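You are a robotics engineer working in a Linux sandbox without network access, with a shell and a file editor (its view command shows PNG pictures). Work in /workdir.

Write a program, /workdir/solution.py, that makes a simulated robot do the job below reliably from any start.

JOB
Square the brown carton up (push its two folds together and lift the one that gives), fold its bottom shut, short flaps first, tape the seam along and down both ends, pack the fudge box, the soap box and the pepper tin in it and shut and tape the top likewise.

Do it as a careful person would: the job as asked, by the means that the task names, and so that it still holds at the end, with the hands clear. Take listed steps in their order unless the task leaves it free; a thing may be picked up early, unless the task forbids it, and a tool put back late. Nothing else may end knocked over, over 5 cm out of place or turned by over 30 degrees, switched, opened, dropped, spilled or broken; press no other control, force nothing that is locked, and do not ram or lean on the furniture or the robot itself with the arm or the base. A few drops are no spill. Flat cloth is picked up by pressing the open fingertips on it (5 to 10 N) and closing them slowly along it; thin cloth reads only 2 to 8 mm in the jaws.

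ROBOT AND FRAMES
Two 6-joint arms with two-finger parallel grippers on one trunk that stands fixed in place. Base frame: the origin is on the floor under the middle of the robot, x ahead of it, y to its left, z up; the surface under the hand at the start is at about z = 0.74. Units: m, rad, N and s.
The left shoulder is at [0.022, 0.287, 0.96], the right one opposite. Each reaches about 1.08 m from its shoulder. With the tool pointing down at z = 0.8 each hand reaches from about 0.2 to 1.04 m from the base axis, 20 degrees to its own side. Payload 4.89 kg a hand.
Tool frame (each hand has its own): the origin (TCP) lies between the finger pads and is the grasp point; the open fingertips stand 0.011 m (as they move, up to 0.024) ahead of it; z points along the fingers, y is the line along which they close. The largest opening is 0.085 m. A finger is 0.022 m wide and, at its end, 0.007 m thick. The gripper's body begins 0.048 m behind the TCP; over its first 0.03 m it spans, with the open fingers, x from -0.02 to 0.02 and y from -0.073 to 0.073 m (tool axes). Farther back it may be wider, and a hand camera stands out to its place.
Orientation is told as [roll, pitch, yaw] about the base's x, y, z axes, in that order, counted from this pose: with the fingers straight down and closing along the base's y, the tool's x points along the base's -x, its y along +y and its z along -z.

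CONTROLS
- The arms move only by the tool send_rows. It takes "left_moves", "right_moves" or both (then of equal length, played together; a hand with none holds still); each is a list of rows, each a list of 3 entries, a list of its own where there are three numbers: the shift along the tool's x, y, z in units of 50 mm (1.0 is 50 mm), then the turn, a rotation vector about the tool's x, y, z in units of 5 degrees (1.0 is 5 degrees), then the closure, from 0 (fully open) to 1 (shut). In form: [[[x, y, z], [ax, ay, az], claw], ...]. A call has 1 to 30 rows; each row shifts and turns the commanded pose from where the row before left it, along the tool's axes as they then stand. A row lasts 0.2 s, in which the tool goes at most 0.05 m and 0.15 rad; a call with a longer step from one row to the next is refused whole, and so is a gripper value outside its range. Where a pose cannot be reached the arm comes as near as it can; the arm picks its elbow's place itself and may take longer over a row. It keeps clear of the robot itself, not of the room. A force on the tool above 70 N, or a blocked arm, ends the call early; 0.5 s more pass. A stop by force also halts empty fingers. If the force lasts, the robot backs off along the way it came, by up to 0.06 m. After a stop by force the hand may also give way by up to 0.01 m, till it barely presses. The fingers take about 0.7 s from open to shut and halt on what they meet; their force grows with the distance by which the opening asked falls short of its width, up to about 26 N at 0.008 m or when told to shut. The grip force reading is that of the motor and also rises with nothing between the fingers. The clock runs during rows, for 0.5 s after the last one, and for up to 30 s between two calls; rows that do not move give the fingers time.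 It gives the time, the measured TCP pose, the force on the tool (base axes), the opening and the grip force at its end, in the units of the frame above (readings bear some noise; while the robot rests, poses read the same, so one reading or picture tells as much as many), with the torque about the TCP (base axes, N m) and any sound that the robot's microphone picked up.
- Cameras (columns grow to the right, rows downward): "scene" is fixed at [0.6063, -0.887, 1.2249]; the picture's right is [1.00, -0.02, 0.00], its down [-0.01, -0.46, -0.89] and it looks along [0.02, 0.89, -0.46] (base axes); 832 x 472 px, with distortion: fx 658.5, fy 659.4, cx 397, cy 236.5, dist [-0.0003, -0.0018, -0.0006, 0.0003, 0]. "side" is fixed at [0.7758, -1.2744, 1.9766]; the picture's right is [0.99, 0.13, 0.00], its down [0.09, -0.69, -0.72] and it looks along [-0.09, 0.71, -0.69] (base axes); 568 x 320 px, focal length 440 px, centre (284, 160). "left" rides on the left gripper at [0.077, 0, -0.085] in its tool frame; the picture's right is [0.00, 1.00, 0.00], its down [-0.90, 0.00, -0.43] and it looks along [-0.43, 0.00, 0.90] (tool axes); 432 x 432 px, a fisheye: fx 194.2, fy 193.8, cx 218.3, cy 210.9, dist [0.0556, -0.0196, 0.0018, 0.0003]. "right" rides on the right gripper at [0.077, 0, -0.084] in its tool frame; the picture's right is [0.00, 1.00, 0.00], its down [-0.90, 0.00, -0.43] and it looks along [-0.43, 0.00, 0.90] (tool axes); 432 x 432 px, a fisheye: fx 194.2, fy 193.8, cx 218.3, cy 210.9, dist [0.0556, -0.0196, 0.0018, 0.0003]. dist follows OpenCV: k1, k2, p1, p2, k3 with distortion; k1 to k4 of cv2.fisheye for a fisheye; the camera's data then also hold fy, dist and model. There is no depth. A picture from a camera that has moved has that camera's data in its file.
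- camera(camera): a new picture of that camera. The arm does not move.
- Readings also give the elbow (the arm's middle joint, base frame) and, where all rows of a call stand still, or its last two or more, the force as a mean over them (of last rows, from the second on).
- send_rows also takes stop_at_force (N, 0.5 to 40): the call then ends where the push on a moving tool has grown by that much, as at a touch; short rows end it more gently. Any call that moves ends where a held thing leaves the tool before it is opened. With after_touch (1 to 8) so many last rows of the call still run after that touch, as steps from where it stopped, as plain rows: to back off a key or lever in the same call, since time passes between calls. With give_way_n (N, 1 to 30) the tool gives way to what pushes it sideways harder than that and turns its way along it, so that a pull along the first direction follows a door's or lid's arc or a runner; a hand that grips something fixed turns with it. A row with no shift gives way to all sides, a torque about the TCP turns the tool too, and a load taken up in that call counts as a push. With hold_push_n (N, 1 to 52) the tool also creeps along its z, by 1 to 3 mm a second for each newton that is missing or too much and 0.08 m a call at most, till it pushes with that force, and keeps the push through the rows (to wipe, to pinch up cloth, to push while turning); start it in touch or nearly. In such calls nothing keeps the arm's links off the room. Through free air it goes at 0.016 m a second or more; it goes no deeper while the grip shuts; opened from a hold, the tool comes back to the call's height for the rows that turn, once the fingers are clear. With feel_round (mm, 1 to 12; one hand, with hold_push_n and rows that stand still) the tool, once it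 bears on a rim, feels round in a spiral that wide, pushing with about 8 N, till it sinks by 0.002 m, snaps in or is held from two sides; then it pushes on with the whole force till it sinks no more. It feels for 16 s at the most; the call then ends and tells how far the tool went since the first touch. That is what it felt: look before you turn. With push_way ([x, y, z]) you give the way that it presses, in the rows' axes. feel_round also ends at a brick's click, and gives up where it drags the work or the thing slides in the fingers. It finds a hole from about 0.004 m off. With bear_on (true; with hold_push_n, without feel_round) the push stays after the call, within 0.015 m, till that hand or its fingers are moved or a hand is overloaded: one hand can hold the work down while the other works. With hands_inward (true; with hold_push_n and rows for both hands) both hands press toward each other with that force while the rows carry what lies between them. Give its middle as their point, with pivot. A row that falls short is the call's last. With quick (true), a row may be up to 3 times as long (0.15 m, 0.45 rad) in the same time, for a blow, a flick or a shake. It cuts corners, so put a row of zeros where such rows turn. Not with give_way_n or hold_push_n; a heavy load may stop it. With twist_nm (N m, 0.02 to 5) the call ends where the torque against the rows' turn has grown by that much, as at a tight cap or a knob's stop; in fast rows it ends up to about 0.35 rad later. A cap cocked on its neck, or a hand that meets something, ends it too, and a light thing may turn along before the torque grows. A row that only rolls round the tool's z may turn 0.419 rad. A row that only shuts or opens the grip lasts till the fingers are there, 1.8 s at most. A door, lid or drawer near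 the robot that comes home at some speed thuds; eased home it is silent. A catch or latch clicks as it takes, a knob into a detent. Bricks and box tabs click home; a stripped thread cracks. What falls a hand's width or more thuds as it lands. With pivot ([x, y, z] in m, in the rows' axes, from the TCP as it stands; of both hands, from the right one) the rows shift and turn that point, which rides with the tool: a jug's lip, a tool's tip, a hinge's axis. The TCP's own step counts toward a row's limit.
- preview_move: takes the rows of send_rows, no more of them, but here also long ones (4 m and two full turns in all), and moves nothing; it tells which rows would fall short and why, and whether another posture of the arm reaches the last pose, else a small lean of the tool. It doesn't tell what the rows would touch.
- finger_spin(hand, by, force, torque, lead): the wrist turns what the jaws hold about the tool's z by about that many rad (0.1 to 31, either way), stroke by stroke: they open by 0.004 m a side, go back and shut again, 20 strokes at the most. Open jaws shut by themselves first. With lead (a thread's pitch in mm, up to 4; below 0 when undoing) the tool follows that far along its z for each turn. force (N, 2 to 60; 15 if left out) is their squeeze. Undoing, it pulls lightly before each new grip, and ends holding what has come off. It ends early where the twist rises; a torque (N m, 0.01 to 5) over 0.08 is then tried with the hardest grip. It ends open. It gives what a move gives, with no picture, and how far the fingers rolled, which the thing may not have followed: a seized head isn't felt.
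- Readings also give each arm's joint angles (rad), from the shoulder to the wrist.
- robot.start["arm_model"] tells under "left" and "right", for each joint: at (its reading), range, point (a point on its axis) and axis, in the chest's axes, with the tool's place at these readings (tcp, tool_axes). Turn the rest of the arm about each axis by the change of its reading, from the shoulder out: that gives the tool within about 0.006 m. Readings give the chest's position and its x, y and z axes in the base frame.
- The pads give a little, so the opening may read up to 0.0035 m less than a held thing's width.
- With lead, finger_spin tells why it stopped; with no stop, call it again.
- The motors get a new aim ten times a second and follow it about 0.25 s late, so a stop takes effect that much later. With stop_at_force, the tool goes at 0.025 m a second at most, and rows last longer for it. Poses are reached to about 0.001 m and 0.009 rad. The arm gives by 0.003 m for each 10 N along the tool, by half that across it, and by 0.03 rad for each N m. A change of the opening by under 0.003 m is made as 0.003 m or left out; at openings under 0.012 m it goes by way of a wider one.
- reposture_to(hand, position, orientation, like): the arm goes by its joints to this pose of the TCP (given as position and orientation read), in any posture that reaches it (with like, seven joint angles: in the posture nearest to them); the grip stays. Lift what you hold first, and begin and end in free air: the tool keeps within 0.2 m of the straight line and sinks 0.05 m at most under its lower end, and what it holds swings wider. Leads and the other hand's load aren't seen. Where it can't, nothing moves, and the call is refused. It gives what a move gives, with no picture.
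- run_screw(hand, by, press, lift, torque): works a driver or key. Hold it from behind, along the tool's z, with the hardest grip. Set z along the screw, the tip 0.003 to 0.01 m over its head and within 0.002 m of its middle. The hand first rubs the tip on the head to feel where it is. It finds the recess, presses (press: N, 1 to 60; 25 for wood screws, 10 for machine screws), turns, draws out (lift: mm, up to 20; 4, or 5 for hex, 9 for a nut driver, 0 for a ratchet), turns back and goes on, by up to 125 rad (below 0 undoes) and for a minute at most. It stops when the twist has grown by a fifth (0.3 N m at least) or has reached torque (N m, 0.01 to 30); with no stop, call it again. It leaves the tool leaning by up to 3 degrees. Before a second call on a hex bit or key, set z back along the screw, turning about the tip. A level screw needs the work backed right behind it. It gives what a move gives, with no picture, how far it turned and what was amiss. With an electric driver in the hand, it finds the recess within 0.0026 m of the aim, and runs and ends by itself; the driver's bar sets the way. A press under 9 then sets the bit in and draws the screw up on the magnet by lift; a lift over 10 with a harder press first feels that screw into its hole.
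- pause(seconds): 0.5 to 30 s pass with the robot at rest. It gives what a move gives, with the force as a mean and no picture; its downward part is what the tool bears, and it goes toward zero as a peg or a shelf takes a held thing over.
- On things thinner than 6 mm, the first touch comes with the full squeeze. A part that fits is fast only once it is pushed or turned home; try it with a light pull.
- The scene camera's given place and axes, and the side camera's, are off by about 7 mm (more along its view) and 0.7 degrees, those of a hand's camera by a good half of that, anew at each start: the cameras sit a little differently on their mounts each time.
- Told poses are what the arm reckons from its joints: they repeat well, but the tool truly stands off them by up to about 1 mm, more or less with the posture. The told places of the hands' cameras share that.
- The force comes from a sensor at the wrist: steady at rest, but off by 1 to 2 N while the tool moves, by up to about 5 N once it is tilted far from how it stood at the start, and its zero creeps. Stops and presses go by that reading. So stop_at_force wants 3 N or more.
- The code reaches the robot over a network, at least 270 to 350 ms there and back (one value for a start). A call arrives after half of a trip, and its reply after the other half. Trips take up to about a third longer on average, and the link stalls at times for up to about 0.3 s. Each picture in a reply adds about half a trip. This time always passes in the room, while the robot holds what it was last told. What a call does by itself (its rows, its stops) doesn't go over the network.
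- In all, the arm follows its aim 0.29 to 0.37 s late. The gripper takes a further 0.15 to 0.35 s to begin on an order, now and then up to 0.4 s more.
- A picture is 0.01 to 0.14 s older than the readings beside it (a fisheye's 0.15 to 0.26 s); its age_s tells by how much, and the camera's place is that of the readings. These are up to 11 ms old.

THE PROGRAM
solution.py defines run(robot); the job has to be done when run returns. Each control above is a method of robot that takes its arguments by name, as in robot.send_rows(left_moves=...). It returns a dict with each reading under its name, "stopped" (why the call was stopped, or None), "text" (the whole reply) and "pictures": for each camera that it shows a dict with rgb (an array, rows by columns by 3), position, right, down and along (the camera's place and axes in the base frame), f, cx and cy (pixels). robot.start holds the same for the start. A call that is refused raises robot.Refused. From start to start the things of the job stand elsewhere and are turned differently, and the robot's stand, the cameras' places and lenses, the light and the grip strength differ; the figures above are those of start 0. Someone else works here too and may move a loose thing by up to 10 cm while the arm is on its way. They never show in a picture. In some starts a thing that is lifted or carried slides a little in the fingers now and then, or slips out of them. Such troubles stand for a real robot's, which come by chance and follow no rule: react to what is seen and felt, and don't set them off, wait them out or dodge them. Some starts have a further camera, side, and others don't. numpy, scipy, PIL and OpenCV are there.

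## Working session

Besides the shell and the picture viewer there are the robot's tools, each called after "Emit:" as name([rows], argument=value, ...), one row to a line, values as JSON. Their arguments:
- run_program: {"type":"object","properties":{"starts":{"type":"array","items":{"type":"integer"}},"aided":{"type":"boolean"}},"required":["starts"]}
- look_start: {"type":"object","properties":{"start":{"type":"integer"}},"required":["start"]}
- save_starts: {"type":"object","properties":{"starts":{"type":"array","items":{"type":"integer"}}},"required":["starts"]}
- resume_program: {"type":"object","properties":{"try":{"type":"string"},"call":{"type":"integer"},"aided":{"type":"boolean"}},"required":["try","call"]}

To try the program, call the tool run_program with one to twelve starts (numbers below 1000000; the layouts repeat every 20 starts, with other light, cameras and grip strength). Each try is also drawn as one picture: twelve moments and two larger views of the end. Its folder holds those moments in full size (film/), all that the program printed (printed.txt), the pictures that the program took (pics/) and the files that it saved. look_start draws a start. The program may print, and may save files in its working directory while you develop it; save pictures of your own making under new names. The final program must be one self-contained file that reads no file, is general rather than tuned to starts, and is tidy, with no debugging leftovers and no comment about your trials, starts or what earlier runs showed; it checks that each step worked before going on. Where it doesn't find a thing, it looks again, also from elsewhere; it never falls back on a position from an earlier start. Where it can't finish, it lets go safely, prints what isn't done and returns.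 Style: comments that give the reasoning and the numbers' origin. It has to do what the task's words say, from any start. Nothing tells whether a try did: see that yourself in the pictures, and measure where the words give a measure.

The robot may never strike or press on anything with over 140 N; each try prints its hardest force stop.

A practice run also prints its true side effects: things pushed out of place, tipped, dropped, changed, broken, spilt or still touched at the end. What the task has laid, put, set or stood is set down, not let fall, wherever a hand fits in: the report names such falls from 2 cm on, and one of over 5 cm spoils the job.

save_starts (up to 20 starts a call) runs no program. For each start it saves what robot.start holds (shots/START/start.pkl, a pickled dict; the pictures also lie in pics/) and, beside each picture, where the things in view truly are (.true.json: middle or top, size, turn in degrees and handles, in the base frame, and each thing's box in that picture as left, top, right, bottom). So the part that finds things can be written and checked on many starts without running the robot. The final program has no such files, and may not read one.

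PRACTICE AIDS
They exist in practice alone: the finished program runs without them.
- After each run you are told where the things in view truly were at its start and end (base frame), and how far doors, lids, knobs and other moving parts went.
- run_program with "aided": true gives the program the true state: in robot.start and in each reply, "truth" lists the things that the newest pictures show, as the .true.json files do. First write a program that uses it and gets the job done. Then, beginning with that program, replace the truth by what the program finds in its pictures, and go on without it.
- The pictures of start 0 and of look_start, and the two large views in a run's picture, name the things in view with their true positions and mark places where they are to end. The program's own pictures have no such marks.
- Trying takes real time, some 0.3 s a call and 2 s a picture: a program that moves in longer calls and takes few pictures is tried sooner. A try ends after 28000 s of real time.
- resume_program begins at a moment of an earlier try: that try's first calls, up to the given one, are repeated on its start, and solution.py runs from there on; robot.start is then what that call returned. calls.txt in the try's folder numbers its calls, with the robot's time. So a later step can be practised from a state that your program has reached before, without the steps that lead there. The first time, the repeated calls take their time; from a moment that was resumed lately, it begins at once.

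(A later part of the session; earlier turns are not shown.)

View /workdir/v/a.png

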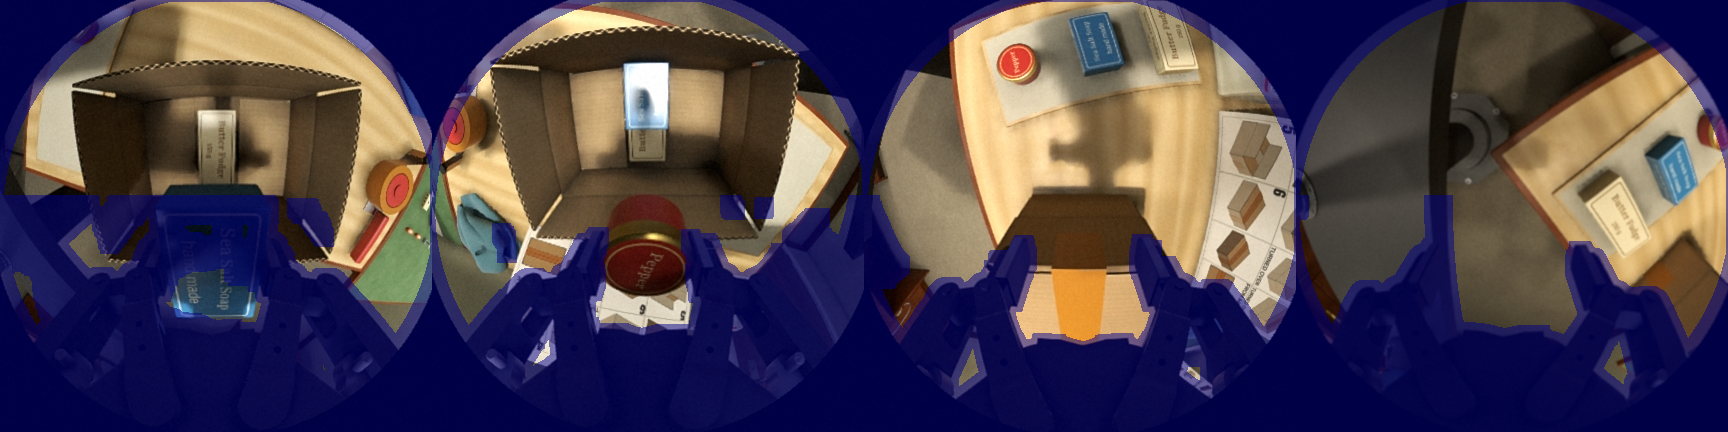

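```bash
cd /workdir && wc -l src/*.py && cat build.sh && cat ed.py && ls
```

```text
  102 src/a_geometry.py
  198 src/b_motion.py
  279 src/c_vision.py
  198 src/d_things.py
  401 src/e_poses.py
  643 src/f_job.py
  103 src/z_debug.py
 1924 total
#!/bin/bash
# build.sh [state.pkl 'code']  -> dev solution
cd /workdir; cat src/[a-f]_*.py src/z_debug.py > solution.py
if [ -n "$1" ]; then printf 'RESUME = ("/workdir/%s", """%s""")\n' "$1" "$2" >> solution.py; else echo 'RESUME = None' >> solution.py; fi
python3 -c "import ast;ast.parse(open('solution.py').read())"
def sub(p,a,b,n=1):
    s=open(p).read(); assert s.count(a)>=1,(p,a); assert n==0 or s.count(a)==n,(p,a,s.count(a)); open(p,'w').write(s.replace(a,b))
def cut(p,a,b,new):
    "replace from the start of a up to the start of b (None: the end)"
    s=open(p).read(); i=s.index(a); j=s.index(b,i+1) if b else len(s); open(p,'w').write(s[:i]+new+s[j:])
A,B,C,D,E,F,ZD=['/workdir/src/'+f for f in('a_geometry.py','b_motion.py','c_vision.py','d_things.py','e_poses.py','f_job.py','z_debug.py')]
__pycache__
bot.py
build.sh
cam.py
e1.py
ed.py
ex.py
head.py
kin.py
kin2.py
lib.py
mock.py
mont.py
pics
runs
shots
solution.py
src
src_023
src_026
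start0
t1.py
t10.py
t11.py
t12.py
t13.py
t2.py
t3.py
t4.py
t5.py
t6.py
t7.py
t8.py
t9.py
t_flip.py
v
vt.py
```

```bash
cd /workdir && cat src/a_geometry.py src/b_motion.py
```

```text
import collections
import contextlib
import copy
import itertools

import cv2
import numpy as np
from scipy.optimize import least_squares
from scipy.spatial.transform import Rotation

# ------------------------------------------------------------------ geometry
# Metres, radians and newtons, except where a name or comment says degrees.
# A place on the table is (x, y, yaw). A tool pose is (position, rotation matrix).

EX, EY, Z = np.eye(3)
HANDS = ('left', 'right')
SIDE = {'left': -1, 'right': 1}     # the end of the carton's x axis at which a hand works
TABLE = 0.74
rad, deg = np.radians, np.degrees


class Trouble(Exception):
    """A step has not worked."""


class Lost(Trouble):
    """Something has left a hand."""


def require(condition, complaint):
    if not condition:
        raise Trouble(complaint)


def norm(v):
    return np.linalg.norm(v, axis=-1)


def unit(v):
    v = np.asarray(v, float)
    return v / norm(v)[..., None]


def wrap(angle, period=2 * np.pi):
    return (angle + period / 2) % period - period / 2


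def turn(vector):
    return Rotation.from_rotvec(vector).as_matrix()


def rotvec(matrix):
    return Rotation.from_matrix(matrix).as_rotvec()


def tool(z, x):
    """The rotation whose z axis is z and whose x axis is as near to x as can be."""
    z = unit(z)
    x = unit(x - z * (z @ x))
    return np.c_[x, np.cross(z, x), z]


def lean(towards, degrees):
    """The upward direction, leant towards a level direction."""
    return np.cos(rad(degrees)) * Z + np.sin(rad(degrees)) * towards


def axes(place):
    c, s = np.cos(place[2]), np.sin(place[2])
    return np.array([c, s, 0.0]), np.array([-s, c, 0.0])


def spot(place, x=0.0, y=0.0, height=0.0):
    """The point at (x, y) in a place's own axes and at a height over the table."""
    ax, ay = axes(place)
    return np.array([place[0], place[1], TABLE + height]) + x * ax + y * ay


def moved(place, x=0.0, y=0.0, yaw=0.0):
    return np.r_[spot(place, x, y)[:2], place[2] + yaw]


def to_base(places, points):
    """Points in a place's axes (z from the table up), in the base frame; broadcasts."""
    places = np.asarray(places)
    c, s = np.cos(places[..., 2]), np.sin(places[..., 2])
    x, y, z = np.moveaxis(points, -1, 0)
    x, y = places[..., 0] + c * x - s * y, places[..., 1] + s * x + c * y
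    return np.stack(np.broadcast_arrays(x, y, z + TABLE), -1)


def to_own(place, points):
    return (points - spot(place)) @ np.array([*axes(place), Z]).T


def grid(*ranges):
    return np.array(list(itertools.product(*ranges)), float)


def span(reach, step):
    n = int(round(reach / step))
    return np.arange(-n, n + 1) * step


# ---------------------------------------------------------------- kinematics
# The lengths and joint ranges are those of robot.start['arm_model'], in closed form.

UPPER_ARM, FOREARM, WRIST_ASIDE, WRIST_AHEAD, HAND = 0.425, 0.392, 0.134, 0.1, 0.2421
SHOULDER = {'left': np.array([0.06, 0.42, 0.96]), 'right': np.array([0.06, -0.42, 0.96])}
JOINT_MIN = np.array([-2.967, -1.658, 0.035, -1.152, -2.967, -3.054])
JOINT_MAX = np.array([2.967, 1.955, 2.862, 4.765, 2.967, 3.054])
# In the tool frame: the camera, and a block that stands out on the other side.
CAMERA, BOSS = np.array([0.077, 0, -0.085]), np.array([-0.038, 0, -0.1])


def links(hand, q):
    """The tool's pose, the four joints from the elbow out, and the axes of the arm's plane."""
    s = SIDE[hand]
    out, aside = axes((0, 0, s * q[0]))
    aside = s * aside

    def tilted(angle):
        return np.sin(angle) * out + np.cos(angle) * Z

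    elbow = SHOULDER[hand] + UPPER_ARM * tilted(q[1])
    wrist1 = elbow + FOREARM * tilted(q[1] + q[2])
    pitch = q[1] + q[2] - q[3]
    ahead = tilted(pitch + np.pi / 2)
    wrist2 = wrist1 + WRIST_ASIDE * aside
    wrist3 = wrist2 + WRIST_AHEAD * ahead
    z = np.sin(q[4]) * tilted(pitch + np.pi) + np.cos(q[4]) * aside
    x = -ahead * np.cos(q[5]) - s * np.cross(z, ahead) * np.sin(q[5])
    return (wrist3 + HAND * z, np.c_[x, np.cross(z, x), z]), (elbow, wrist1, wrist2, wrist3), aside


def joints(hand, pose):
    """The joint angles for a pose in the arm's usual posture, or None if it is out of reach."""
    s, (x, _, z) = SIDE[hand], pose[1].T
    v = pose[0] - HAND * z - SHOULDER[hand]
    if norm(v[:2]) < WRIST_ASIDE + 0.05:
        return None
    heading = np.arctan2(v[1], v[0]) - s * np.arcsin(WRIST_ASIDE / norm(v[:2]))
    out, aside = axes((0, 0, heading))
    pitch = np.arctan2(-z @ out, -z[2])
    ahead = np.cos(pitch) * out - np.sin(pitch) * Z
    v = v - WRIST_AHEAD * ahead
    cosine = ((v @ out) ** 2 + v[2] ** 2 - UPPER_ARM ** 2 - FOREARM ** 2) / (2 * UPPER_ARM * FOREARM)
    if abs(cosine) > 1:
        return None
    q2 = np.arccos(cosine)
    q1 = np.arctan2(v @ out, v[2]) - np.arctan2(FOREARM * np.sin(q2), UPPER_ARM + FOREARM * cosine)
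    q = np.array([s * heading, q1, q2, q1 + q2 - pitch, np.arccos(s * z @ aside),
                  np.arctan2(-s * np.cross(z, ahead) @ x, -ahead @ x)])
    return q if np.all((q > JOINT_MIN) & (q < JOINT_MAX)) else None


def balls(hand, q):
    """The arm, the gripper's body and its camera as rows of x, y, z and radius."""
    (p, r), (elbow, wrist1, wrist2, wrist3), aside = links(hand, q)
    rods = [(SHOULDER[hand] + 0.138 * aside, elbow + 0.138 * aside, 0.06, 6), (elbow + 0.07 * aside, elbow, 0.06, 2),
            (elbow, wrist1, 0.045, 9), (wrist1 - 0.02 * aside, wrist2, 0.047, 4), (wrist2, wrist3, 0.047, 3),
            (wrist3 - 0.02 * r[:, 2], p - 0.11 * r[:, 2], 0.045, 5), (p + r @ CAMERA, p + r @ CAMERA, 0.025, 1),
            (p + r @ [0, -0.045, -0.06], p + r @ [0, 0.045, -0.06], 0.025, 3), (p + r @ BOSS, p + r @ BOSS, 0.018, 1)]
    return np.vstack([np.c_[np.linspace(a, b, n), np.full(n, radius)] for a, b, radius, n in rods])


def fingers(pose):
    """The fingers as balls; shut, unless the pose tells their closure."""
    half = 0.0425 * (1 - (pose[2] if len(pose) > 2 else 1))
    parts = np.array([[0, s * (half + out), z, radius] for s in (-1, 1) for out, z, radius
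                      in ((0.002, 0.009, 0.011), (0.008, -0.015, 0.011), (0.012, -0.035, 0.018))])
    return np.c_[pose[0] + parts[:, :3] @ pose[1].T, parts[:, 3]]


def gap(a, b):
    return (norm(a[:, None, :3] - b[None, :, :3]) - a[:, None, 3] - b[None, :, 3]).min()


def gap_to_blocks(body, place, blocks):
    """From some balls to blocks, given by two corners in a place's axes."""
    p = to_own(place, body[:, :3])[:, None]
    low, high = np.array(blocks, float).transpose(1, 0, 2)
    return (norm(np.maximum(np.maximum(low - p, p - high), 0)) - body[:, 3:]).min()


def between(a, b, share):
    return a[0] + (b[0] - a[0]) * share, a[1] @ turn(rotvec(a[1].T @ b[1]) * share)


def shifted(pose, by):
    return (pose[0] + by,) + tuple(pose[1:])


def apart(a, b, step, swing):
    """How many rows it takes from one pose to another."""
    return max(norm(b[0] - a[0]) / step, norm(rotvec(a[1].T @ b[1])) / swing)


# -------------------------------------------------------------------- motion
# A waypoint is (position, rotation) or (position, rotation, closure).

class Arms:
    def __init__(self, robot):
        self.robot, self.reply = robot, robot.start
        self.aim = {hand: self.pose(hand) for hand in HANDS}
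        self.closure = {hand: 0.0 for hand in HANDS}
        self.heard = ''

    def pose(self, hand):
        angles = self.reply[hand + '_orientation']
        return (np.array(self.reply[hand + '_position'], float),
                Rotation.from_euler('xyz', angles).as_matrix() @ np.diag([-1.0, 1, -1]))

    def force(self, hand):
        return np.array(self.reply[hand + '_ft_force'], float)

    def opening(self, hand):
        return self.reply[hand + '_opening']

    def rest(self, seconds=0.5):
        self.reply = self.robot.pause(seconds=seconds)

    def send(self, paths, touch):
        call = {'stop_at_force': touch} if touch else {}
        for hand, path in paths.items():
            rows = call[hand + '_moves'] = []
            for point in path:
                p, r = self.aim[hand]
                self.aim[hand] = tuple(point[:2])
                self.closure[hand] = float(point[2]) if len(point) > 2 else self.closure[hand]
                rows.append([(r.T @ (point[0] - p) / 0.05).tolist(), (deg(rotvec(r.T @ point[1])) / 5).tolist(),
                             self.closure[hand]])
        try:
            self.reply = self.robot.send_rows(**call)
        except self.robot.Refused as refusal:
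            raise Trouble(f'a move is refused ({refusal})')
        self.heard += ' '.join(line for line in self.reply['text'].split('\n') if 'heard' in line)
        return self.reply['stopped'] or 'out of reach' * ('out of reach' in self.reply['text'])

    def play(self, paths, touch=None):
        """Sends waypoints, one row each. With touch (N), tells whether something was touched."""
        count, done, halts = max(map(len, paths.values())), 0, 0
        while done < count:
            part, before = {hand: path[done:done + 30] for hand, path in paths.items()}, dict(self.aim)
            try:
                stopped = self.send(part, touch)
            except Trouble:
                self.aim = before
                raise
            if not stopped:
                done += 30
                continue
            # A stop makes the measured pose the commanded one, in both arms.
            self.aim.update({hand: self.pose(hand) for hand in (HANDS if self.reply['stopped'] else paths)})
            if 'left the tool' not in stopped:
                require(touch and self.reply['stopped'] and 'limit' not in stopped, f'a move ended early ({stopped})')
                return True
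            halts += 1
            if halts > 6 or any(f'{hand} hand' in stopped and self.closure[hand] == 1 for hand in HANDS):
                raise Lost('what the hand held has left it')
            # Open fingers have merely left some card. Both arms take up their aims, and so their push, again.
            done += int(np.argmin(sum(np.array([apart(self.aim[hand], point, 0.05, 0.15) for point in path])
                                      for hand, path in part.items())))
            paths = {hand: paths.get(hand, [before[hand]] * count) for hand in HANDS}
        return False

    def go(self, step=0.04, swing=0.13, touch=None, **routes):
        """Straight lines through waypoints, both hands in time with each other."""
        routes = {hand: route if isinstance(route, list) else [route] for hand, route in routes.items()}
        here, paths = dict(self.aim), {hand: [] for hand in routes}
        for k in range(max(map(len, routes.values()))):
            there = {hand: route[min(k, len(route) - 1)] for hand, route in routes.items()}
            n = int(max(apart(here[hand], there[hand], step, swing) for hand in routes)) + 1
            for hand in routes:
                paths[hand] += [between(here[hand], there[hand], (i + 1) / n) + tuple(there[hand][2:])
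                                for i in range(n)]
            here = there
        return self.play(paths, touch)

    def shift(self, hand, by, **options):
        return self.go(**{hand: shifted(self.aim[hand], by)}, **options)

    def grip(self, hand, closure):
        self.play({hand: [self.aim[hand] + (closure,)]})

    def travel(self, step=0.04, swing=0.13, **goals):
        """Goes joint by joint, so that the last joint turns the way round that its range allows."""
        ends = {hand: (joints(hand, self.aim[hand]), joints(hand, goal)) for hand, goal in goals.items()}
        require(all(q is not None for pair in ends.values() for q in pair), 'a place is out of reach')
        n, over = 2, 2.0
        while over > 1:
            paths = {hand: [links(hand, q)[0] + tuple(goals[hand][2:]) for q in np.linspace(*pair, n + 1)]
                     for hand, pair in ends.items()}
            over = max(apart(a, b, step, swing) for path in paths.values() for a, b in zip(path, path[1:]))
            n = max(n + 1, int(n * over))
        poses = [{**self.aim, **dict(zip(paths, step))} for step in zip(*paths.values())]
        angles = ([(hand, joints(hand, pose[hand])) for hand in HANDS] for pose in poses)
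        gaps = [gap(*(balls(*arm) for arm in arms)) for arms in angles if all(q is not None for _, q in arms)]
        require(min(gaps, default=1) >= min([0.015] + gaps[:1]), 'the arms would meet')
        self.play({hand: path[1:] for hand, path in paths.items()})
```

```bash
cd /workdir && cat src/c_vision.py src/d_things.py
```

```text
# -------------------------------------------------------------------- vision
# Things are found by laying a wire model over the hand cameras' pictures: first a
# search over all places that the thing may have, then a fit to the edges.

PADS = np.array([Z, EX, EY])    # from the tool's axes to ones in which the finger pads lie level


class View:
    """A hand camera's picture, made ready for measuring."""

    def __init__(self, picture, mount=np.zeros(6), wood=None):
        self.picture, self.wood = picture, wood
        self.remount(mount)
        rgb = np.asarray(picture['rgb'], np.float32)
        # Logarithms make a contrast the same in light and shade and under any colour cast.
        self.sharp, self.soft = (np.log(cv2.GaussianBlur(rgb, (0, 0), s) + 8) for s in (0.7, 1.5))
        grey = self.sharp.mean(-1)
        self.detail = cv2.GaussianBlur(np.abs(grey - cv2.GaussianBlur(grey, (0, 0), 2)), (0, 0), 2)
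        rows, columns = np.indices(rgb.shape[:2])
        # The black gripper fills the picture from the fingertips down; the lens ends at 1.1 rad.
        bright = np.exp(self.sharp.max(-1))
        black = (bright < 0.3 * np.percentile(bright, 95)) & (np.ptp(self.soft, axis=-1) < 0.8) & (rows > picture['cy'] - 10)
        black = cv2.morphologyEx(black.astype(np.uint8), cv2.MORPH_OPEN, np.ones((7, 7)))
        clear = cv2.dilate(black, np.ones((9, 9))) == 0
        clear &= np.hypot(columns - picture['cx'], rows - picture['cy']) < 1.12 * picture['f']
        self.clear = cv2.erode(clear.astype(np.float32), np.ones((5, 5)), borderValue=0)

    def remount(self, mount):
        """Corrects the told camera by a shift and a turn in its own axes."""
        told = np.array([self.picture[k] for k in ('right', 'down', 'along')], float)
        self.eye = self.picture['position'] + mount[:3] @ told
        self.axes = turn(mount[3:]).T @ told

    def in_hand(self, pose):
        """The same picture in the pads' axes, where a slip in the fingers is a place like any other."""
        view = copy.copy(self)
        view.eye = PADS @ pose[1].T @ (self.eye - pose[0]) + TABLE * Z
        view.axes = self.axes @ pose[1] @ PADS.T
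        return view

    def pixels(self, points):
        p = self.picture
        x, y, z = np.moveaxis((points - self.eye) @ self.axes.T, -1, 0)
        r = np.hypot(x, y) + 1e-9
        angle = np.arctan2(r, z)
        scale = angle * np.polyval([*p['dist'][3::-1], 1], np.minimum(angle * angle, 2)) / r
        return np.stack([p['cx'] + p['f'] * scale * x, p['cy'] + p['fy'] * scale * y], -1)

    def tints(self, points):
        """Red and blue against green at some points, and whether each point is in sight."""
        pixels = self.pixels(points)
        colour = sample(self.soft, pixels)
        return colour[..., [0, 2]] - colour[..., [1]], sample(self.clear, pixels) > 0.5


def sample(image, pixels):
    flat = np.asarray(pixels, np.float32).reshape(1, -1, 2)
    # cv2.remap takes under 32768 points in a row.
    parts = [cv2.remap(image, flat[:, i:i + 32000], None, cv2.INTER_LINEAR)[0]
             for i in range(0, flat.shape[1], 32000)]
    return np.concatenate(parts).reshape(pixels.shape[:-1] + image.shape[2:])


def ring(corners):
    return list(zip(corners, np.roll(corners, -1, 0)))


def rectangle(length, width, height, x=0.0, y=0.0):
    return np.array([[x + a * length / 2, y + b * width / 2, height]
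                     for a, b in ((-1, -1), (1, -1), (1, 1), (-1, 1))])


def circle(radius, height, x=0.0, y=0.0):
    a = np.arange(16) * np.pi / 8
    return np.c_[x + radius * np.cos(a), y + radius * np.sin(a), np.full(16, height)]


class Shape:
    """Edges and lines cut into short pieces, and the faces that may hide them."""

    def __init__(self, edges, lines=(), faces=(), piece=0.025, faint=0.1):
        self.faint = faint
        self.pull = [30, 30, 5]     # pixels for a metre or a radian that a fit strays from its start
        middles, halves, kinds = [], [], []
        for is_line, group in enumerate((edges, lines)):
            for a, b in group:
                a, b = np.array(a, float), np.array(b, float)
                n = max(1, round(norm(b - a) / piece))
                middles += [a + (b - a) * (k + 0.5) / n for k in range(n)]
                halves += [(b - a) / (2 * n)] * n
                kinds += [is_line] * n
        self.middles, self.halves, self.is_line = np.array(middles), np.array(halves), np.array(kinds, bool)
        self.faces = [np.array(f, float) for f in faces]

    def in_hand(self, grip):
        """The shape in the pads' axes; grip is the tool's pose in the shape's own."""
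        shape, frame = copy.copy(self), grip[1] @ PADS.T
        shape.middles, shape.halves = (self.middles - grip[0]) @ frame, self.halves @ frame
        shape.faces = [(face - grip[0]) @ frame for face in self.faces]
        return shape

    def seen_from(self, eye):
        """Which pieces an eye (in the shape's axes) sees; a face does not hide its own rim."""
        rays = self.middles - eye
        seen = norm(np.cross(unit(rays), unit(self.halves))) > 0.25
        for a, b, _, d in self.faces:
            normal = np.cross(b - a, d - a)
            t = ((a - eye) @ normal) / (rays @ normal + 1e-12)
            hit = eye + t[:, None] * rays - a
            within = [np.abs(hit @ e / (e @ e) - 0.5) < 0.5 for e in (b - a, d - a)]
            seen &= ~(within[0] & within[1] & (t > 0) & ((1 - t) * norm(rays) > 0.006))
        return seen

    def lay(self, view, places, seen):
        """Middle, half length and normal of the pieces in a picture, for one or many places."""
        places = np.asarray(places)[..., None, :]
        a, b = (view.pixels(to_base(places, (self.middles + s * self.halves)[seen])) for s in (-0.7, 0.7))
        along = (b - a) / 2
        return (a + b) / 2, along, along[..., ::-1] * [1, -1] / (norm(along)[..., None] + 1e-6)


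def strength(left, middle, right, is_line, faint):
    """From 0 to 1: how well three colours across a piece make an edge, or a dark or light line."""
    step = norm(left - right) / np.sqrt(3)
    a, b = (left - middle).mean(-1), (right - middle).mean(-1)
    contrast = np.where(is_line, 2 * np.minimum(abs(a), abs(b)) * (a * b > 0), step) ** 2
    return contrast / (contrast + faint ** 2)


def rough_scores(shape, views, places):
    """How well the shape lies on edges at each place, with about 3 pixels of play."""
    total, count = np.zeros(len(places)), np.zeros(len(places))
    for view in views:
        seen = shape.seen_from(to_own(np.mean(places, 0), view.eye))
        for i in range(0, len(places), 4000):
            middle, along, normal = shape.lay(view, places[i:i + 4000], seen)
            colours = [sum(sample(view.soft, middle + s * along + k * normal) for s in (-1, 1)) / 2
                       for k in (-3, 0, 3)]
            clear = sample(view.clear, middle)
            total[i:i + 4000] += (clear * strength(*colours, shape.is_line[seen], shape.faint)).sum(1)
            count[i:i + 4000] += clear.sum(1)
    # Twenty pieces of a poor score are added, so that a place half out of sight cannot win.
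    return (total + 20 * 0.2) / (count + 20)


def edge_marks(shape, view, place, play):
    """For each piece in sight: the best edge within play pixels across it, and its strength."""
    seen = shape.seen_from(to_own(place, view.eye))
    seen[seen] = sample(view.clear, shape.lay(view, place, seen)[0]) > 0.5 if seen.any() else []
    if not seen.any():
        return seen, np.zeros((0, 2)), np.zeros((0, 2)), np.zeros(0)
    middle, along, normal = shape.lay(view, place, seen)
    offsets = span(play + 2, 0.25)
    points = middle[:, None] + offsets[:, None] * normal[:, None]
    colour = np.mean([sample(view.sharp, points + s * along[:, None]) for s in (-1, -0.5, 0, 0.5, 1)], 0)
    # The colours are compared 2 pixels to either side of a line, 1.25 of an edge.
    line = shape.is_line[seen][:, None, None]
    before, after = np.where(line, colour[:, :-16], colour[:, 3:-13]), np.where(line, colour[:, 16:], colour[:, 13:-3])
    score = strength(before, colour[:, 8:-8], after, line[..., 0], shape.faint)
    # Of the peaks, a fair one close by is preferred to a stronger one farther off.
    offsets, score = offsets[9:-9], score[:, 1:-1] * (score[:, 1:-1] >= np.maximum(score[:, :-2], score[:, 2:]))
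    best = np.argmax(score * np.exp(-0.5 * (offsets / play) ** 2), 1)
    return seen, middle + offsets[best][:, None] * normal, normal, score[np.arange(len(best)), best]


def fit(shape, views, place):
    """Pulls the shape onto the nearest edges. Gives the place, its score and the pieces in sight."""
    place = np.array(place, float)
    for play in (5, 3, 2):
        marks = [(view, *edge_marks(shape, view, place, play)) for view in views]

        def misses(p):
            off = [((shape.lay(view, p, seen)[0] - mark) * normal).sum(1) for view, seen, mark, normal, _ in marks]
            return np.concatenate(off)

        weight, start = np.concatenate([m[4] for m in marks]), place
        # The weak pull towards the start holds what the edges leave free, as a tin's yaw.
        place = least_squares(lambda p: np.r_[misses(p) * weight, (p - start) * shape.pull], place,
                              loss='cauchy', f_scale=play / 4, x_scale=[0.001, 0.001, 0.01], max_nfev=8).x
    hits = weight * np.exp(-0.5 * misses(place) ** 2)
    return place, (hits.sum() + 5 * 0.2) / (len(hits) + 5), len(hits)


def search(shape, views, places, bonus=0.0, tries=6):
    """The best fit, started from the few best places that lie apart."""
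    scores = rough_scores(shape, views, places) + bonus
    extra = np.broadcast_to(bonus, scores.shape)
    found = []
    for _ in range(min(tries, len(places))):
        i = np.argmax(scores)
        place, score, count = fit(shape, views, places[i])
        found.append((score + extra[i], place, score, count))
        scores[(norm(places[:, :2] - places[i, :2]) < 0.015) & (np.abs(places[:, 2] - places[i, 2]) < 0.1)] = -9
    return max(found, key=lambda f: f[0])[1:]


# Colours are judged against the table's wood, which takes out the camera's cast.
COLOURS = {'brown': lambda r, b: (np.abs(r) < 0.15) & (np.abs(b) < 0.12),
           'red': lambda r, b: (r > 0.25) & (b > -0.1),
           'orange': lambda r, b: (r > 0.08) & (b < -0.2),
           'blue': lambda r, b: b - r > 0.58,
           'cream': lambda r, b: (r < 0.02) & (np.abs(b - r - 0.38) < 0.3),
           'pale': lambda r, b: (b > 0.1) & (r < 0) & (b - r < 0.7)}


def share(colour, views, places, points):
    """The share of a thing's points that have a colour, for each place that it may have."""
    points = to_base(np.asarray(places)[..., None, :], points)
    hits = count = 0
    for view in views:
        tint, clear = view.tints(points)
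        hits = hits + (COLOURS[colour](*np.moveaxis(tint - view.wood, -1, 0)) & clear)
        count = count + clear
    return np.where(count > 0, hits / np.maximum(count, 1), 0.2).mean(-1)       # 0.2 where none sees it


def printed(views, places, points):
    """From 0 to 1: whether there is print all over some points. A blank board has a detail of 0.01."""
    points = to_base(np.asarray(places)[..., None, :], points)
    detail = np.mean([sample(view.detail, view.pixels(points)) for view in views], 0)
    return np.clip(np.percentile(detail, 30, axis=-1) / 0.025, 0, 1)


def around(place, reach, swing, step=0.007, turn_step=0.05):
    return place + grid(span(reach, step), span(reach, step), span(swing, turn_step))


def calibrate(views):
    """How one hand's camera truly sits, from its pictures at different turns of the wrist.

    The pictures are drawn as maps of one level plane. A corner has to lie at the same
    place in all of them, but for the parallax of its own height.
    """
    level, cell, cells = TABLE + 0.02, 0.0015, 560
    origin = np.r_[views[-1].eye[:2] - cells * cell / 2, level]

    def points(uv):
        return origin + np.concatenate([uv * cell, 0 * uv[..., :1]], -1)

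    maps = []
    for view in views:
        pixels = view.pixels(points(np.indices((cells, cells)).T))
        grey = sample(view.sharp, pixels).mean(-1)
        grey = np.clip(128 + 150 * (grey - cv2.GaussianBlur(grey, (0, 0), 8)), 0, 255).astype(np.uint8)
        maps.append((grey, cv2.erode((sample(view.clear, pixels) > 0.9).astype(np.uint8), np.ones((19, 19)))))
    pairs = []
    for (i, (a, clear_a)), (j, (b, clear_b)) in itertools.combinations(enumerate(maps), 2):
        here = cv2.goodFeaturesToTrack(a, 250, 0.02, 9, mask=clear_a & clear_b, blockSize=7)
        if here is None:
            continue
        there = cv2.calcOpticalFlowPyrLK(a, b, here, None, winSize=(17, 17), maxLevel=3)[0]
        back, found, unlike = cv2.calcOpticalFlowPyrLK(b, a, there, None, winSize=(17, 17), maxLevel=3)
        good = ((norm(back - here) < 0.4) & (found > 0) & (unlike < 12))[:, 0]
        rays = [(points(uv[good, 0]) - views[k].eye) @ views[k].axes.T for k, uv in ((i, here), (j, there))]
        pairs.append((views[i], views[j], *rays))

    def misses(mount):
        for view in views:
            view.remount(mount)
        out = []
        for a, b, rays_a, rays_b in pairs:
            ra, rb = (r / -r[:, 2:] for r in (rays_a @ a.axes, rays_b @ b.axes))
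            miss = (a.eye + ra * (a.eye[2] - level) - b.eye - rb * (b.eye[2] - level))[:, :2]
            miss *= (a.picture['position'][2] - level) / (a.eye[2] - level)     # or lower would seem better
            # A corner may lie 0.03 m off the plane; tracking is good to about 0.7 mm.
            parallax = 0.03 * (ra - rb)[:, :2]
            way = unit(parallax + 1e-9)
            out += [(miss * way).sum(1) / np.hypot(0.0007, norm(parallax)),
                    (miss[:, 0] * way[:, 1] - miss[:, 1] * way[:, 0]) / 0.0007]
        return np.concatenate(out)

    spread = np.array([0.004] * 3 + [0.008] * 3)       # of the mounts, as told
    mount = np.zeros(6)
    for scale in (10, 5, 2, 1, 1):
        trust = 1 / np.hypot(1, misses(mount) / scale)
        mount = least_squares(lambda m: np.r_[trust * misses(m), 2 * m / spread], mount, x_scale=spread).x
    return mount, int((np.abs(misses(mount)) < 1.5).sum()), len(misses(mount))


# ---------------------------------------------------------------- the things
# Sizes are measured in the pictures and by touch. A thing's x axis is its long one.

# The least score at which a thing counts as found. Right fits score 0.45 to 0.7.
SURE, SURE_FLAT = 0.4, 0.35

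# The table's place is its near left corner: x along the near edge, y towards the wall.
TABLE_RIM = Shape([([0, 0, 0], [0.92, 0, 0]), ([0, 0, 0], [0, 0.42, 0]),
                   ([0.925, 0, 0], [0.925, 0.3, 0])], piece=0.04)

# The flat carton's place is its middle. Its upper layer rises from the left fold to the slots,
# 0.17 m along. Brown card on a wooden top makes faint edges.
def along_flat(y):
    corners = [(-0.2045, y, 0.0075), (-0.035, y, 0.0135), (0.2045, y, 0.0135)]
    return list(zip(corners, corners[1:]))


FLAT = Shape(along_flat(0.135) + along_flat(-0.135)
             + [([x, -0.135, z], [x, 0.135, z]) for x, z in ((-0.2045, 0.0075), (0.2045, 0.0135))],
             [([-0.035, s * 0.055, 0.013], [-0.035, s * 0.134, 0.013]) for s in (-1, 1)] * 2
             + along_flat(0.049) + along_flat(-0.049), faint=0.05)

# The tape gun lies on its side, x from the handle to the nose.
GUN = Shape(ring(rectangle(0.125, 0.019, 0.044, -0.0865, -0.0165)) * 2 + ring(circle(0.037, 0.054, 0.038, 0.01))
            + ring(circle(0.053, 0.053, 0.038, 0.01)) + ring(circle(0.012, 0.054, 0.1415, -0.0495)[::2]))
GUN_RED = np.vstack([grid(np.arange(-0.14, -0.03, 0.015), [-0.0165], [0.044]), circle(0.025, 0.054, 0.038, 0.01)[::2]])

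BOARD = 0.009       # the thickness of the board that the goods stand on
# For each of the goods: its colour, its size, and the size of the frame that is printed on its lid.
GOODS = {'pepper tin': ('red', (0.055, 0.055, 0.039), (0.045, 0.045)),
         'soap box': ('blue', (0.085, 0.054, 0.034), (0.077, 0.044)),
         'fudge box': ('cream', (0.12, 0.055, 0.036), (0.108, 0.0457))}


def find_table(views):
    places = grid(np.arange(0.05, 0.5, 0.012), np.arange(-0.2, 0.5, 0.012), rad(np.arange(-105, 11, 2)))
    # The top is brighter than its dark rim and the floor beside it.
    near, left = np.arange(0.03, 0.9, 0.1), np.arange(0.03, 0.4, 0.06)
    sides = [np.vstack([grid(near, [d], [0]), grid([d], left, [0]), grid([0.925 - d], left[:3], [0])])
             for d in (0.015, -0.025)]
    brighter = 0
    for view in views:
        inner, outer = (view.pixels(to_base(places[:, None], points)) for points in sides)
        step = sample(view.soft, inner)[..., 0] - sample(view.soft, outer)[..., 0]
        brighter += ((step > 0.2) * sample(view.clear, inner)).mean(1) / len(views)
    likely = np.argsort(-brighter)[:3000]
    return search(TABLE_RIM, views, places[likely], brighter[likely], tries=10)


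def wood_tint(views, table):
    tints = [view.tints(to_base(table, grid(np.arange(0.3, 0.7, 0.01), np.arange(0.02, 0.3, 0.01), [0])))
             for view in views]
    return np.median(np.vstack([tint[clear] for tint, clear in tints]), 0)


def free_depth(views, table):
    """How far from its near edge the middle of the table is free of the leaflet behind."""
    depths = np.arange(0.22, 0.5, 0.005)
    first = []
    for x in (0.4, 0.47, 0.54, 0.61):
        pale = share('pale', views, [moved(table, x, y) for y in depths], grid(span(0.03, 0.01), [0, 0.01], [0]))
        first.append(depths[np.argmax(np.r_[pale[:-1] > 0.6, True])])
    return min(first)


def find_flat(views, places):
    brown = share('brown', views, places, grid(span(0.18, 0.09), span(0.11, 0.11), [0.008]))
    likely = brown > brown.max() - 0.15
    return search(FLAT, views, places[likely], 0.3 * brown[likely])


def find_gun(views, spots):
    """spots are places where its red hub may be."""
    spots = spots[np.argsort(-share('red', views, spots, circle(0.025, 0.054)[::2]))[:150]]
    places = np.array([moved((x, y, yaw), -0.038, -0.01) for x, y, _ in spots for yaw in span(np.pi, 0.06)])
    red = share('red', views, places, GUN_RED)
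    likely = np.argsort(-red)[:800]
    return search(GUN, views, places[likely], 0.5 * red[likely])


def goods_shape(name, foot, close):
    """The printed frame is only told from the lid's rim at under 0.28 m."""
    _, (length, width, height), frame = GOODS[name]
    if name == 'pepper tin':
        rim, line = (ring(circle(size / 2, foot + height)) for size in (width, frame[0]))
        return Shape(rim, line * close)
    top, bottom = rectangle(length, width, foot + height), rectangle(length, width, foot)
    sides = [[a, b, d, c] for (a, b), (c, d) in zip(ring(top), ring(bottom))]
    return Shape(ring(top) * 2 + ring(bottom) + list(zip(top, bottom)), ring(rectangle(*frame, foot + height)) * 2 * close,
                 [top] + sides, piece=0.02)


def find_goods(name, views, spots):
    """spots are (x, y, height of its foot) where its middle may be. Gives its place, score and foot."""
    colour, (length, _, height), _ = GOODS[name]
    top = np.vstack([circle(radius, height)[::2] for radius in (0.01, 0.021)])
    strip = grid(span(length / 4, length / 12), span(0.008, 0.008), [height])
    yaws = [0] if name == 'pepper tin' else np.arange(0, np.pi, 0.09)
    found = []
    for foot in np.unique(spots[:, 2]):
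        here = spots[spots[:, 2] == foot] * [1, 1, 0]
        # Glare whitens a top in some views, so the colour only narrows the search.
        like = share(colour, views, here, top + foot * Z)
        if like.max() > 0.25:
            likely = like >= 0.6 * like.max()
            places = (here[likely, None] + np.outer(yaws, Z)).reshape(-1, 3)
            # In shade the fudge has the board's colour, and only its print tells it from the gap beside it.
            bonus = 0.3 * np.repeat(like[likely], len(yaws)) + 0.5 * printed(views, places, strip + foot * Z)
            likely = bonus > bonus.max() - 0.2
            shape = goods_shape(name, foot, bool(views[0].eye[2] - TABLE - foot < 0.28))
            place, score, _ = search(shape, views, places[likely], bonus[likely])
            bonus = 0.3 * share(colour, views, place, top + foot * Z) + 0.5 * printed(views, place, strip + foot * Z)
            found.append((score + bonus, place, score, foot))
    return max(found, key=lambda f: f[0])[1:] if found else (spots[0] * [1, 1, 0], 0, 0)


BOARD_HALF = np.array([0.08, 0.165])


def find_board(views, goods):
    middle = np.median([place[:2] for place in goods.values()], 0)
    places = around(np.r_[middle, goods['fudge box'][2]], 0.06, 0.5, 0.008, 0.06)
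    pale = share('pale', views, places, grid([-0.07, 0.07], span(0.15, 0.05), [BOARD]))
    return search(Shape(ring(rectangle(*2 * BOARD_HALF, BOARD))), views, places, 0.5 * pale, tries=3)


# The squared carton's place is the middle of its walls. Half sizes, over the 3.5 mm card:
HALF_LENGTH, HALF_WIDTH, HALF_HEIGHT = 0.1235, 0.0885, 0.0525
FLAP = 0.0855
# For each pair of flaps: how far its hinges are from the middle, sideways and upwards.
SHORT_HINGE, LONG_HINGE = (0.1218, 0.0465), (0.0868, 0.0505)
# The flaps' angles in degrees (short ones, long ones) at one end of the carton.
OPEN, SHORTS_IN, AJAR, SHUT = (0, 0), (90, 0), (90, 52), (90, 90)


class State(collections.namedtuple('State', 'upper lower lying')):
    """The flaps at the carton's two ends. When it lies, its upper end faces -y."""

    @property
    def level(self):
        """The height of its middle."""
        return HALF_WIDTH if self.lying else {OPEN: LONG_HINGE[1] + FLAP, SHUT: HALF_HEIGHT + 0.001}[self.lower]

    @property
    def top(self):
        return self.level + (HALF_WIDTH if self.lying else LONG_HINGE[1] + FLAP * np.cos(rad(self.upper[1])))

    def turned(self):
        """After a quarter turn that brings its near side to the top."""
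        return State(self.upper, self.lower, False) if self.lying else State(self.lower, self.upper, True)


def carton_shape(state, skew=0.0):
    """With skew (degrees), the short walls of a lying carton lean to -x."""
    faces, edges = [], []
    for out, along, half, across, (aside, height), which in ((EX, EY, HALF_LENGTH, HALF_WIDTH, SHORT_HINGE, 0),
                                                             (EY, EX, HALF_WIDTH, HALF_LENGTH, LONG_HINGE, 1)):
        for s in (-1, 1):
            wall = [s * half * out + a * across * along + b * height * Z
                    for a, b in ((-1, -1), (1, -1), (1, 1), (-1, 1))]
            faces.append(wall)
            edges += [wall[1:3], wall[::3]] * which
            for up, end in ((1, state.upper), (-1, state.lower)):
                reach = FLAP * lean(-s * out, end[which]) * [1, 1, up]
                a, b = (s * aside * out + t * (across - 0.004) * along + up * height * Z for t in (-1, 1))
                faces.append([a, b, b + reach, a + reach])
                edges += [(a + reach, b + reach)] * (end != SHUT) + [(a, b)] * (end[which] > 0)
                edges += [(a, a + reach), (b, b + reach)] * which * (end != SHUT)
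    frame = np.array([EX, lean(-EX, skew), -EY] if state.lying else [EX, EY, Z])
    middle = state.level * np.cos(rad(skew)) * Z
    return Shape(np.array(edges) @ frame + middle, faces=np.array(faces) @ frame + middle, piece=0.03)


def find_carton(state, views, near, reach):
    return search(carton_shape(state), views, around(near, reach, min(0.6, 3 * reach), 0.008, 0.06))


def find_skew(views, near):
    """The place of the carton just squared up, its skew in degrees and the score."""
    def at(skew):
        shape = carton_shape(State(OPEN, OPEN, True), skew)
        place, score, _ = search(shape, views, around(near, 0.04, 0.12, 0.008, 0.06), tries=2)
        return place, skew, score

    return max(map(at, [*range(-40, -10, 5), *range(-10, 9, 2)]), key=lambda found: found[2])


def taped_shares(views, place, level):
    """How much of the seam, and of 45 mm down each end, is more orange than the card to both sides."""
    seam = grid(span(0.112, 0.008), [0], [level + HALF_HEIGHT])
    legs = [grid([s * HALF_LENGTH], [0], level + HALF_HEIGHT - np.arange(0.01, 0.046, 0.005)) for s in (-1, 1)]
    for points, normal in zip([seam] + legs, (Z, -EX, EX)):
        view = max(views, key=lambda view: unit(to_own(place, view.eye) - points.mean(0)) @ normal)
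        tint = view.tints(to_base(place, points[:, None] + np.outer([-0.05, 0.05, -0.006, 0.006], EY)))[0]
        orange = tint[..., 0] - tint[..., 1]
        yield (orange[:, 2:].min(1) - orange[:, :2].mean(1) > 0.12).mean()
```

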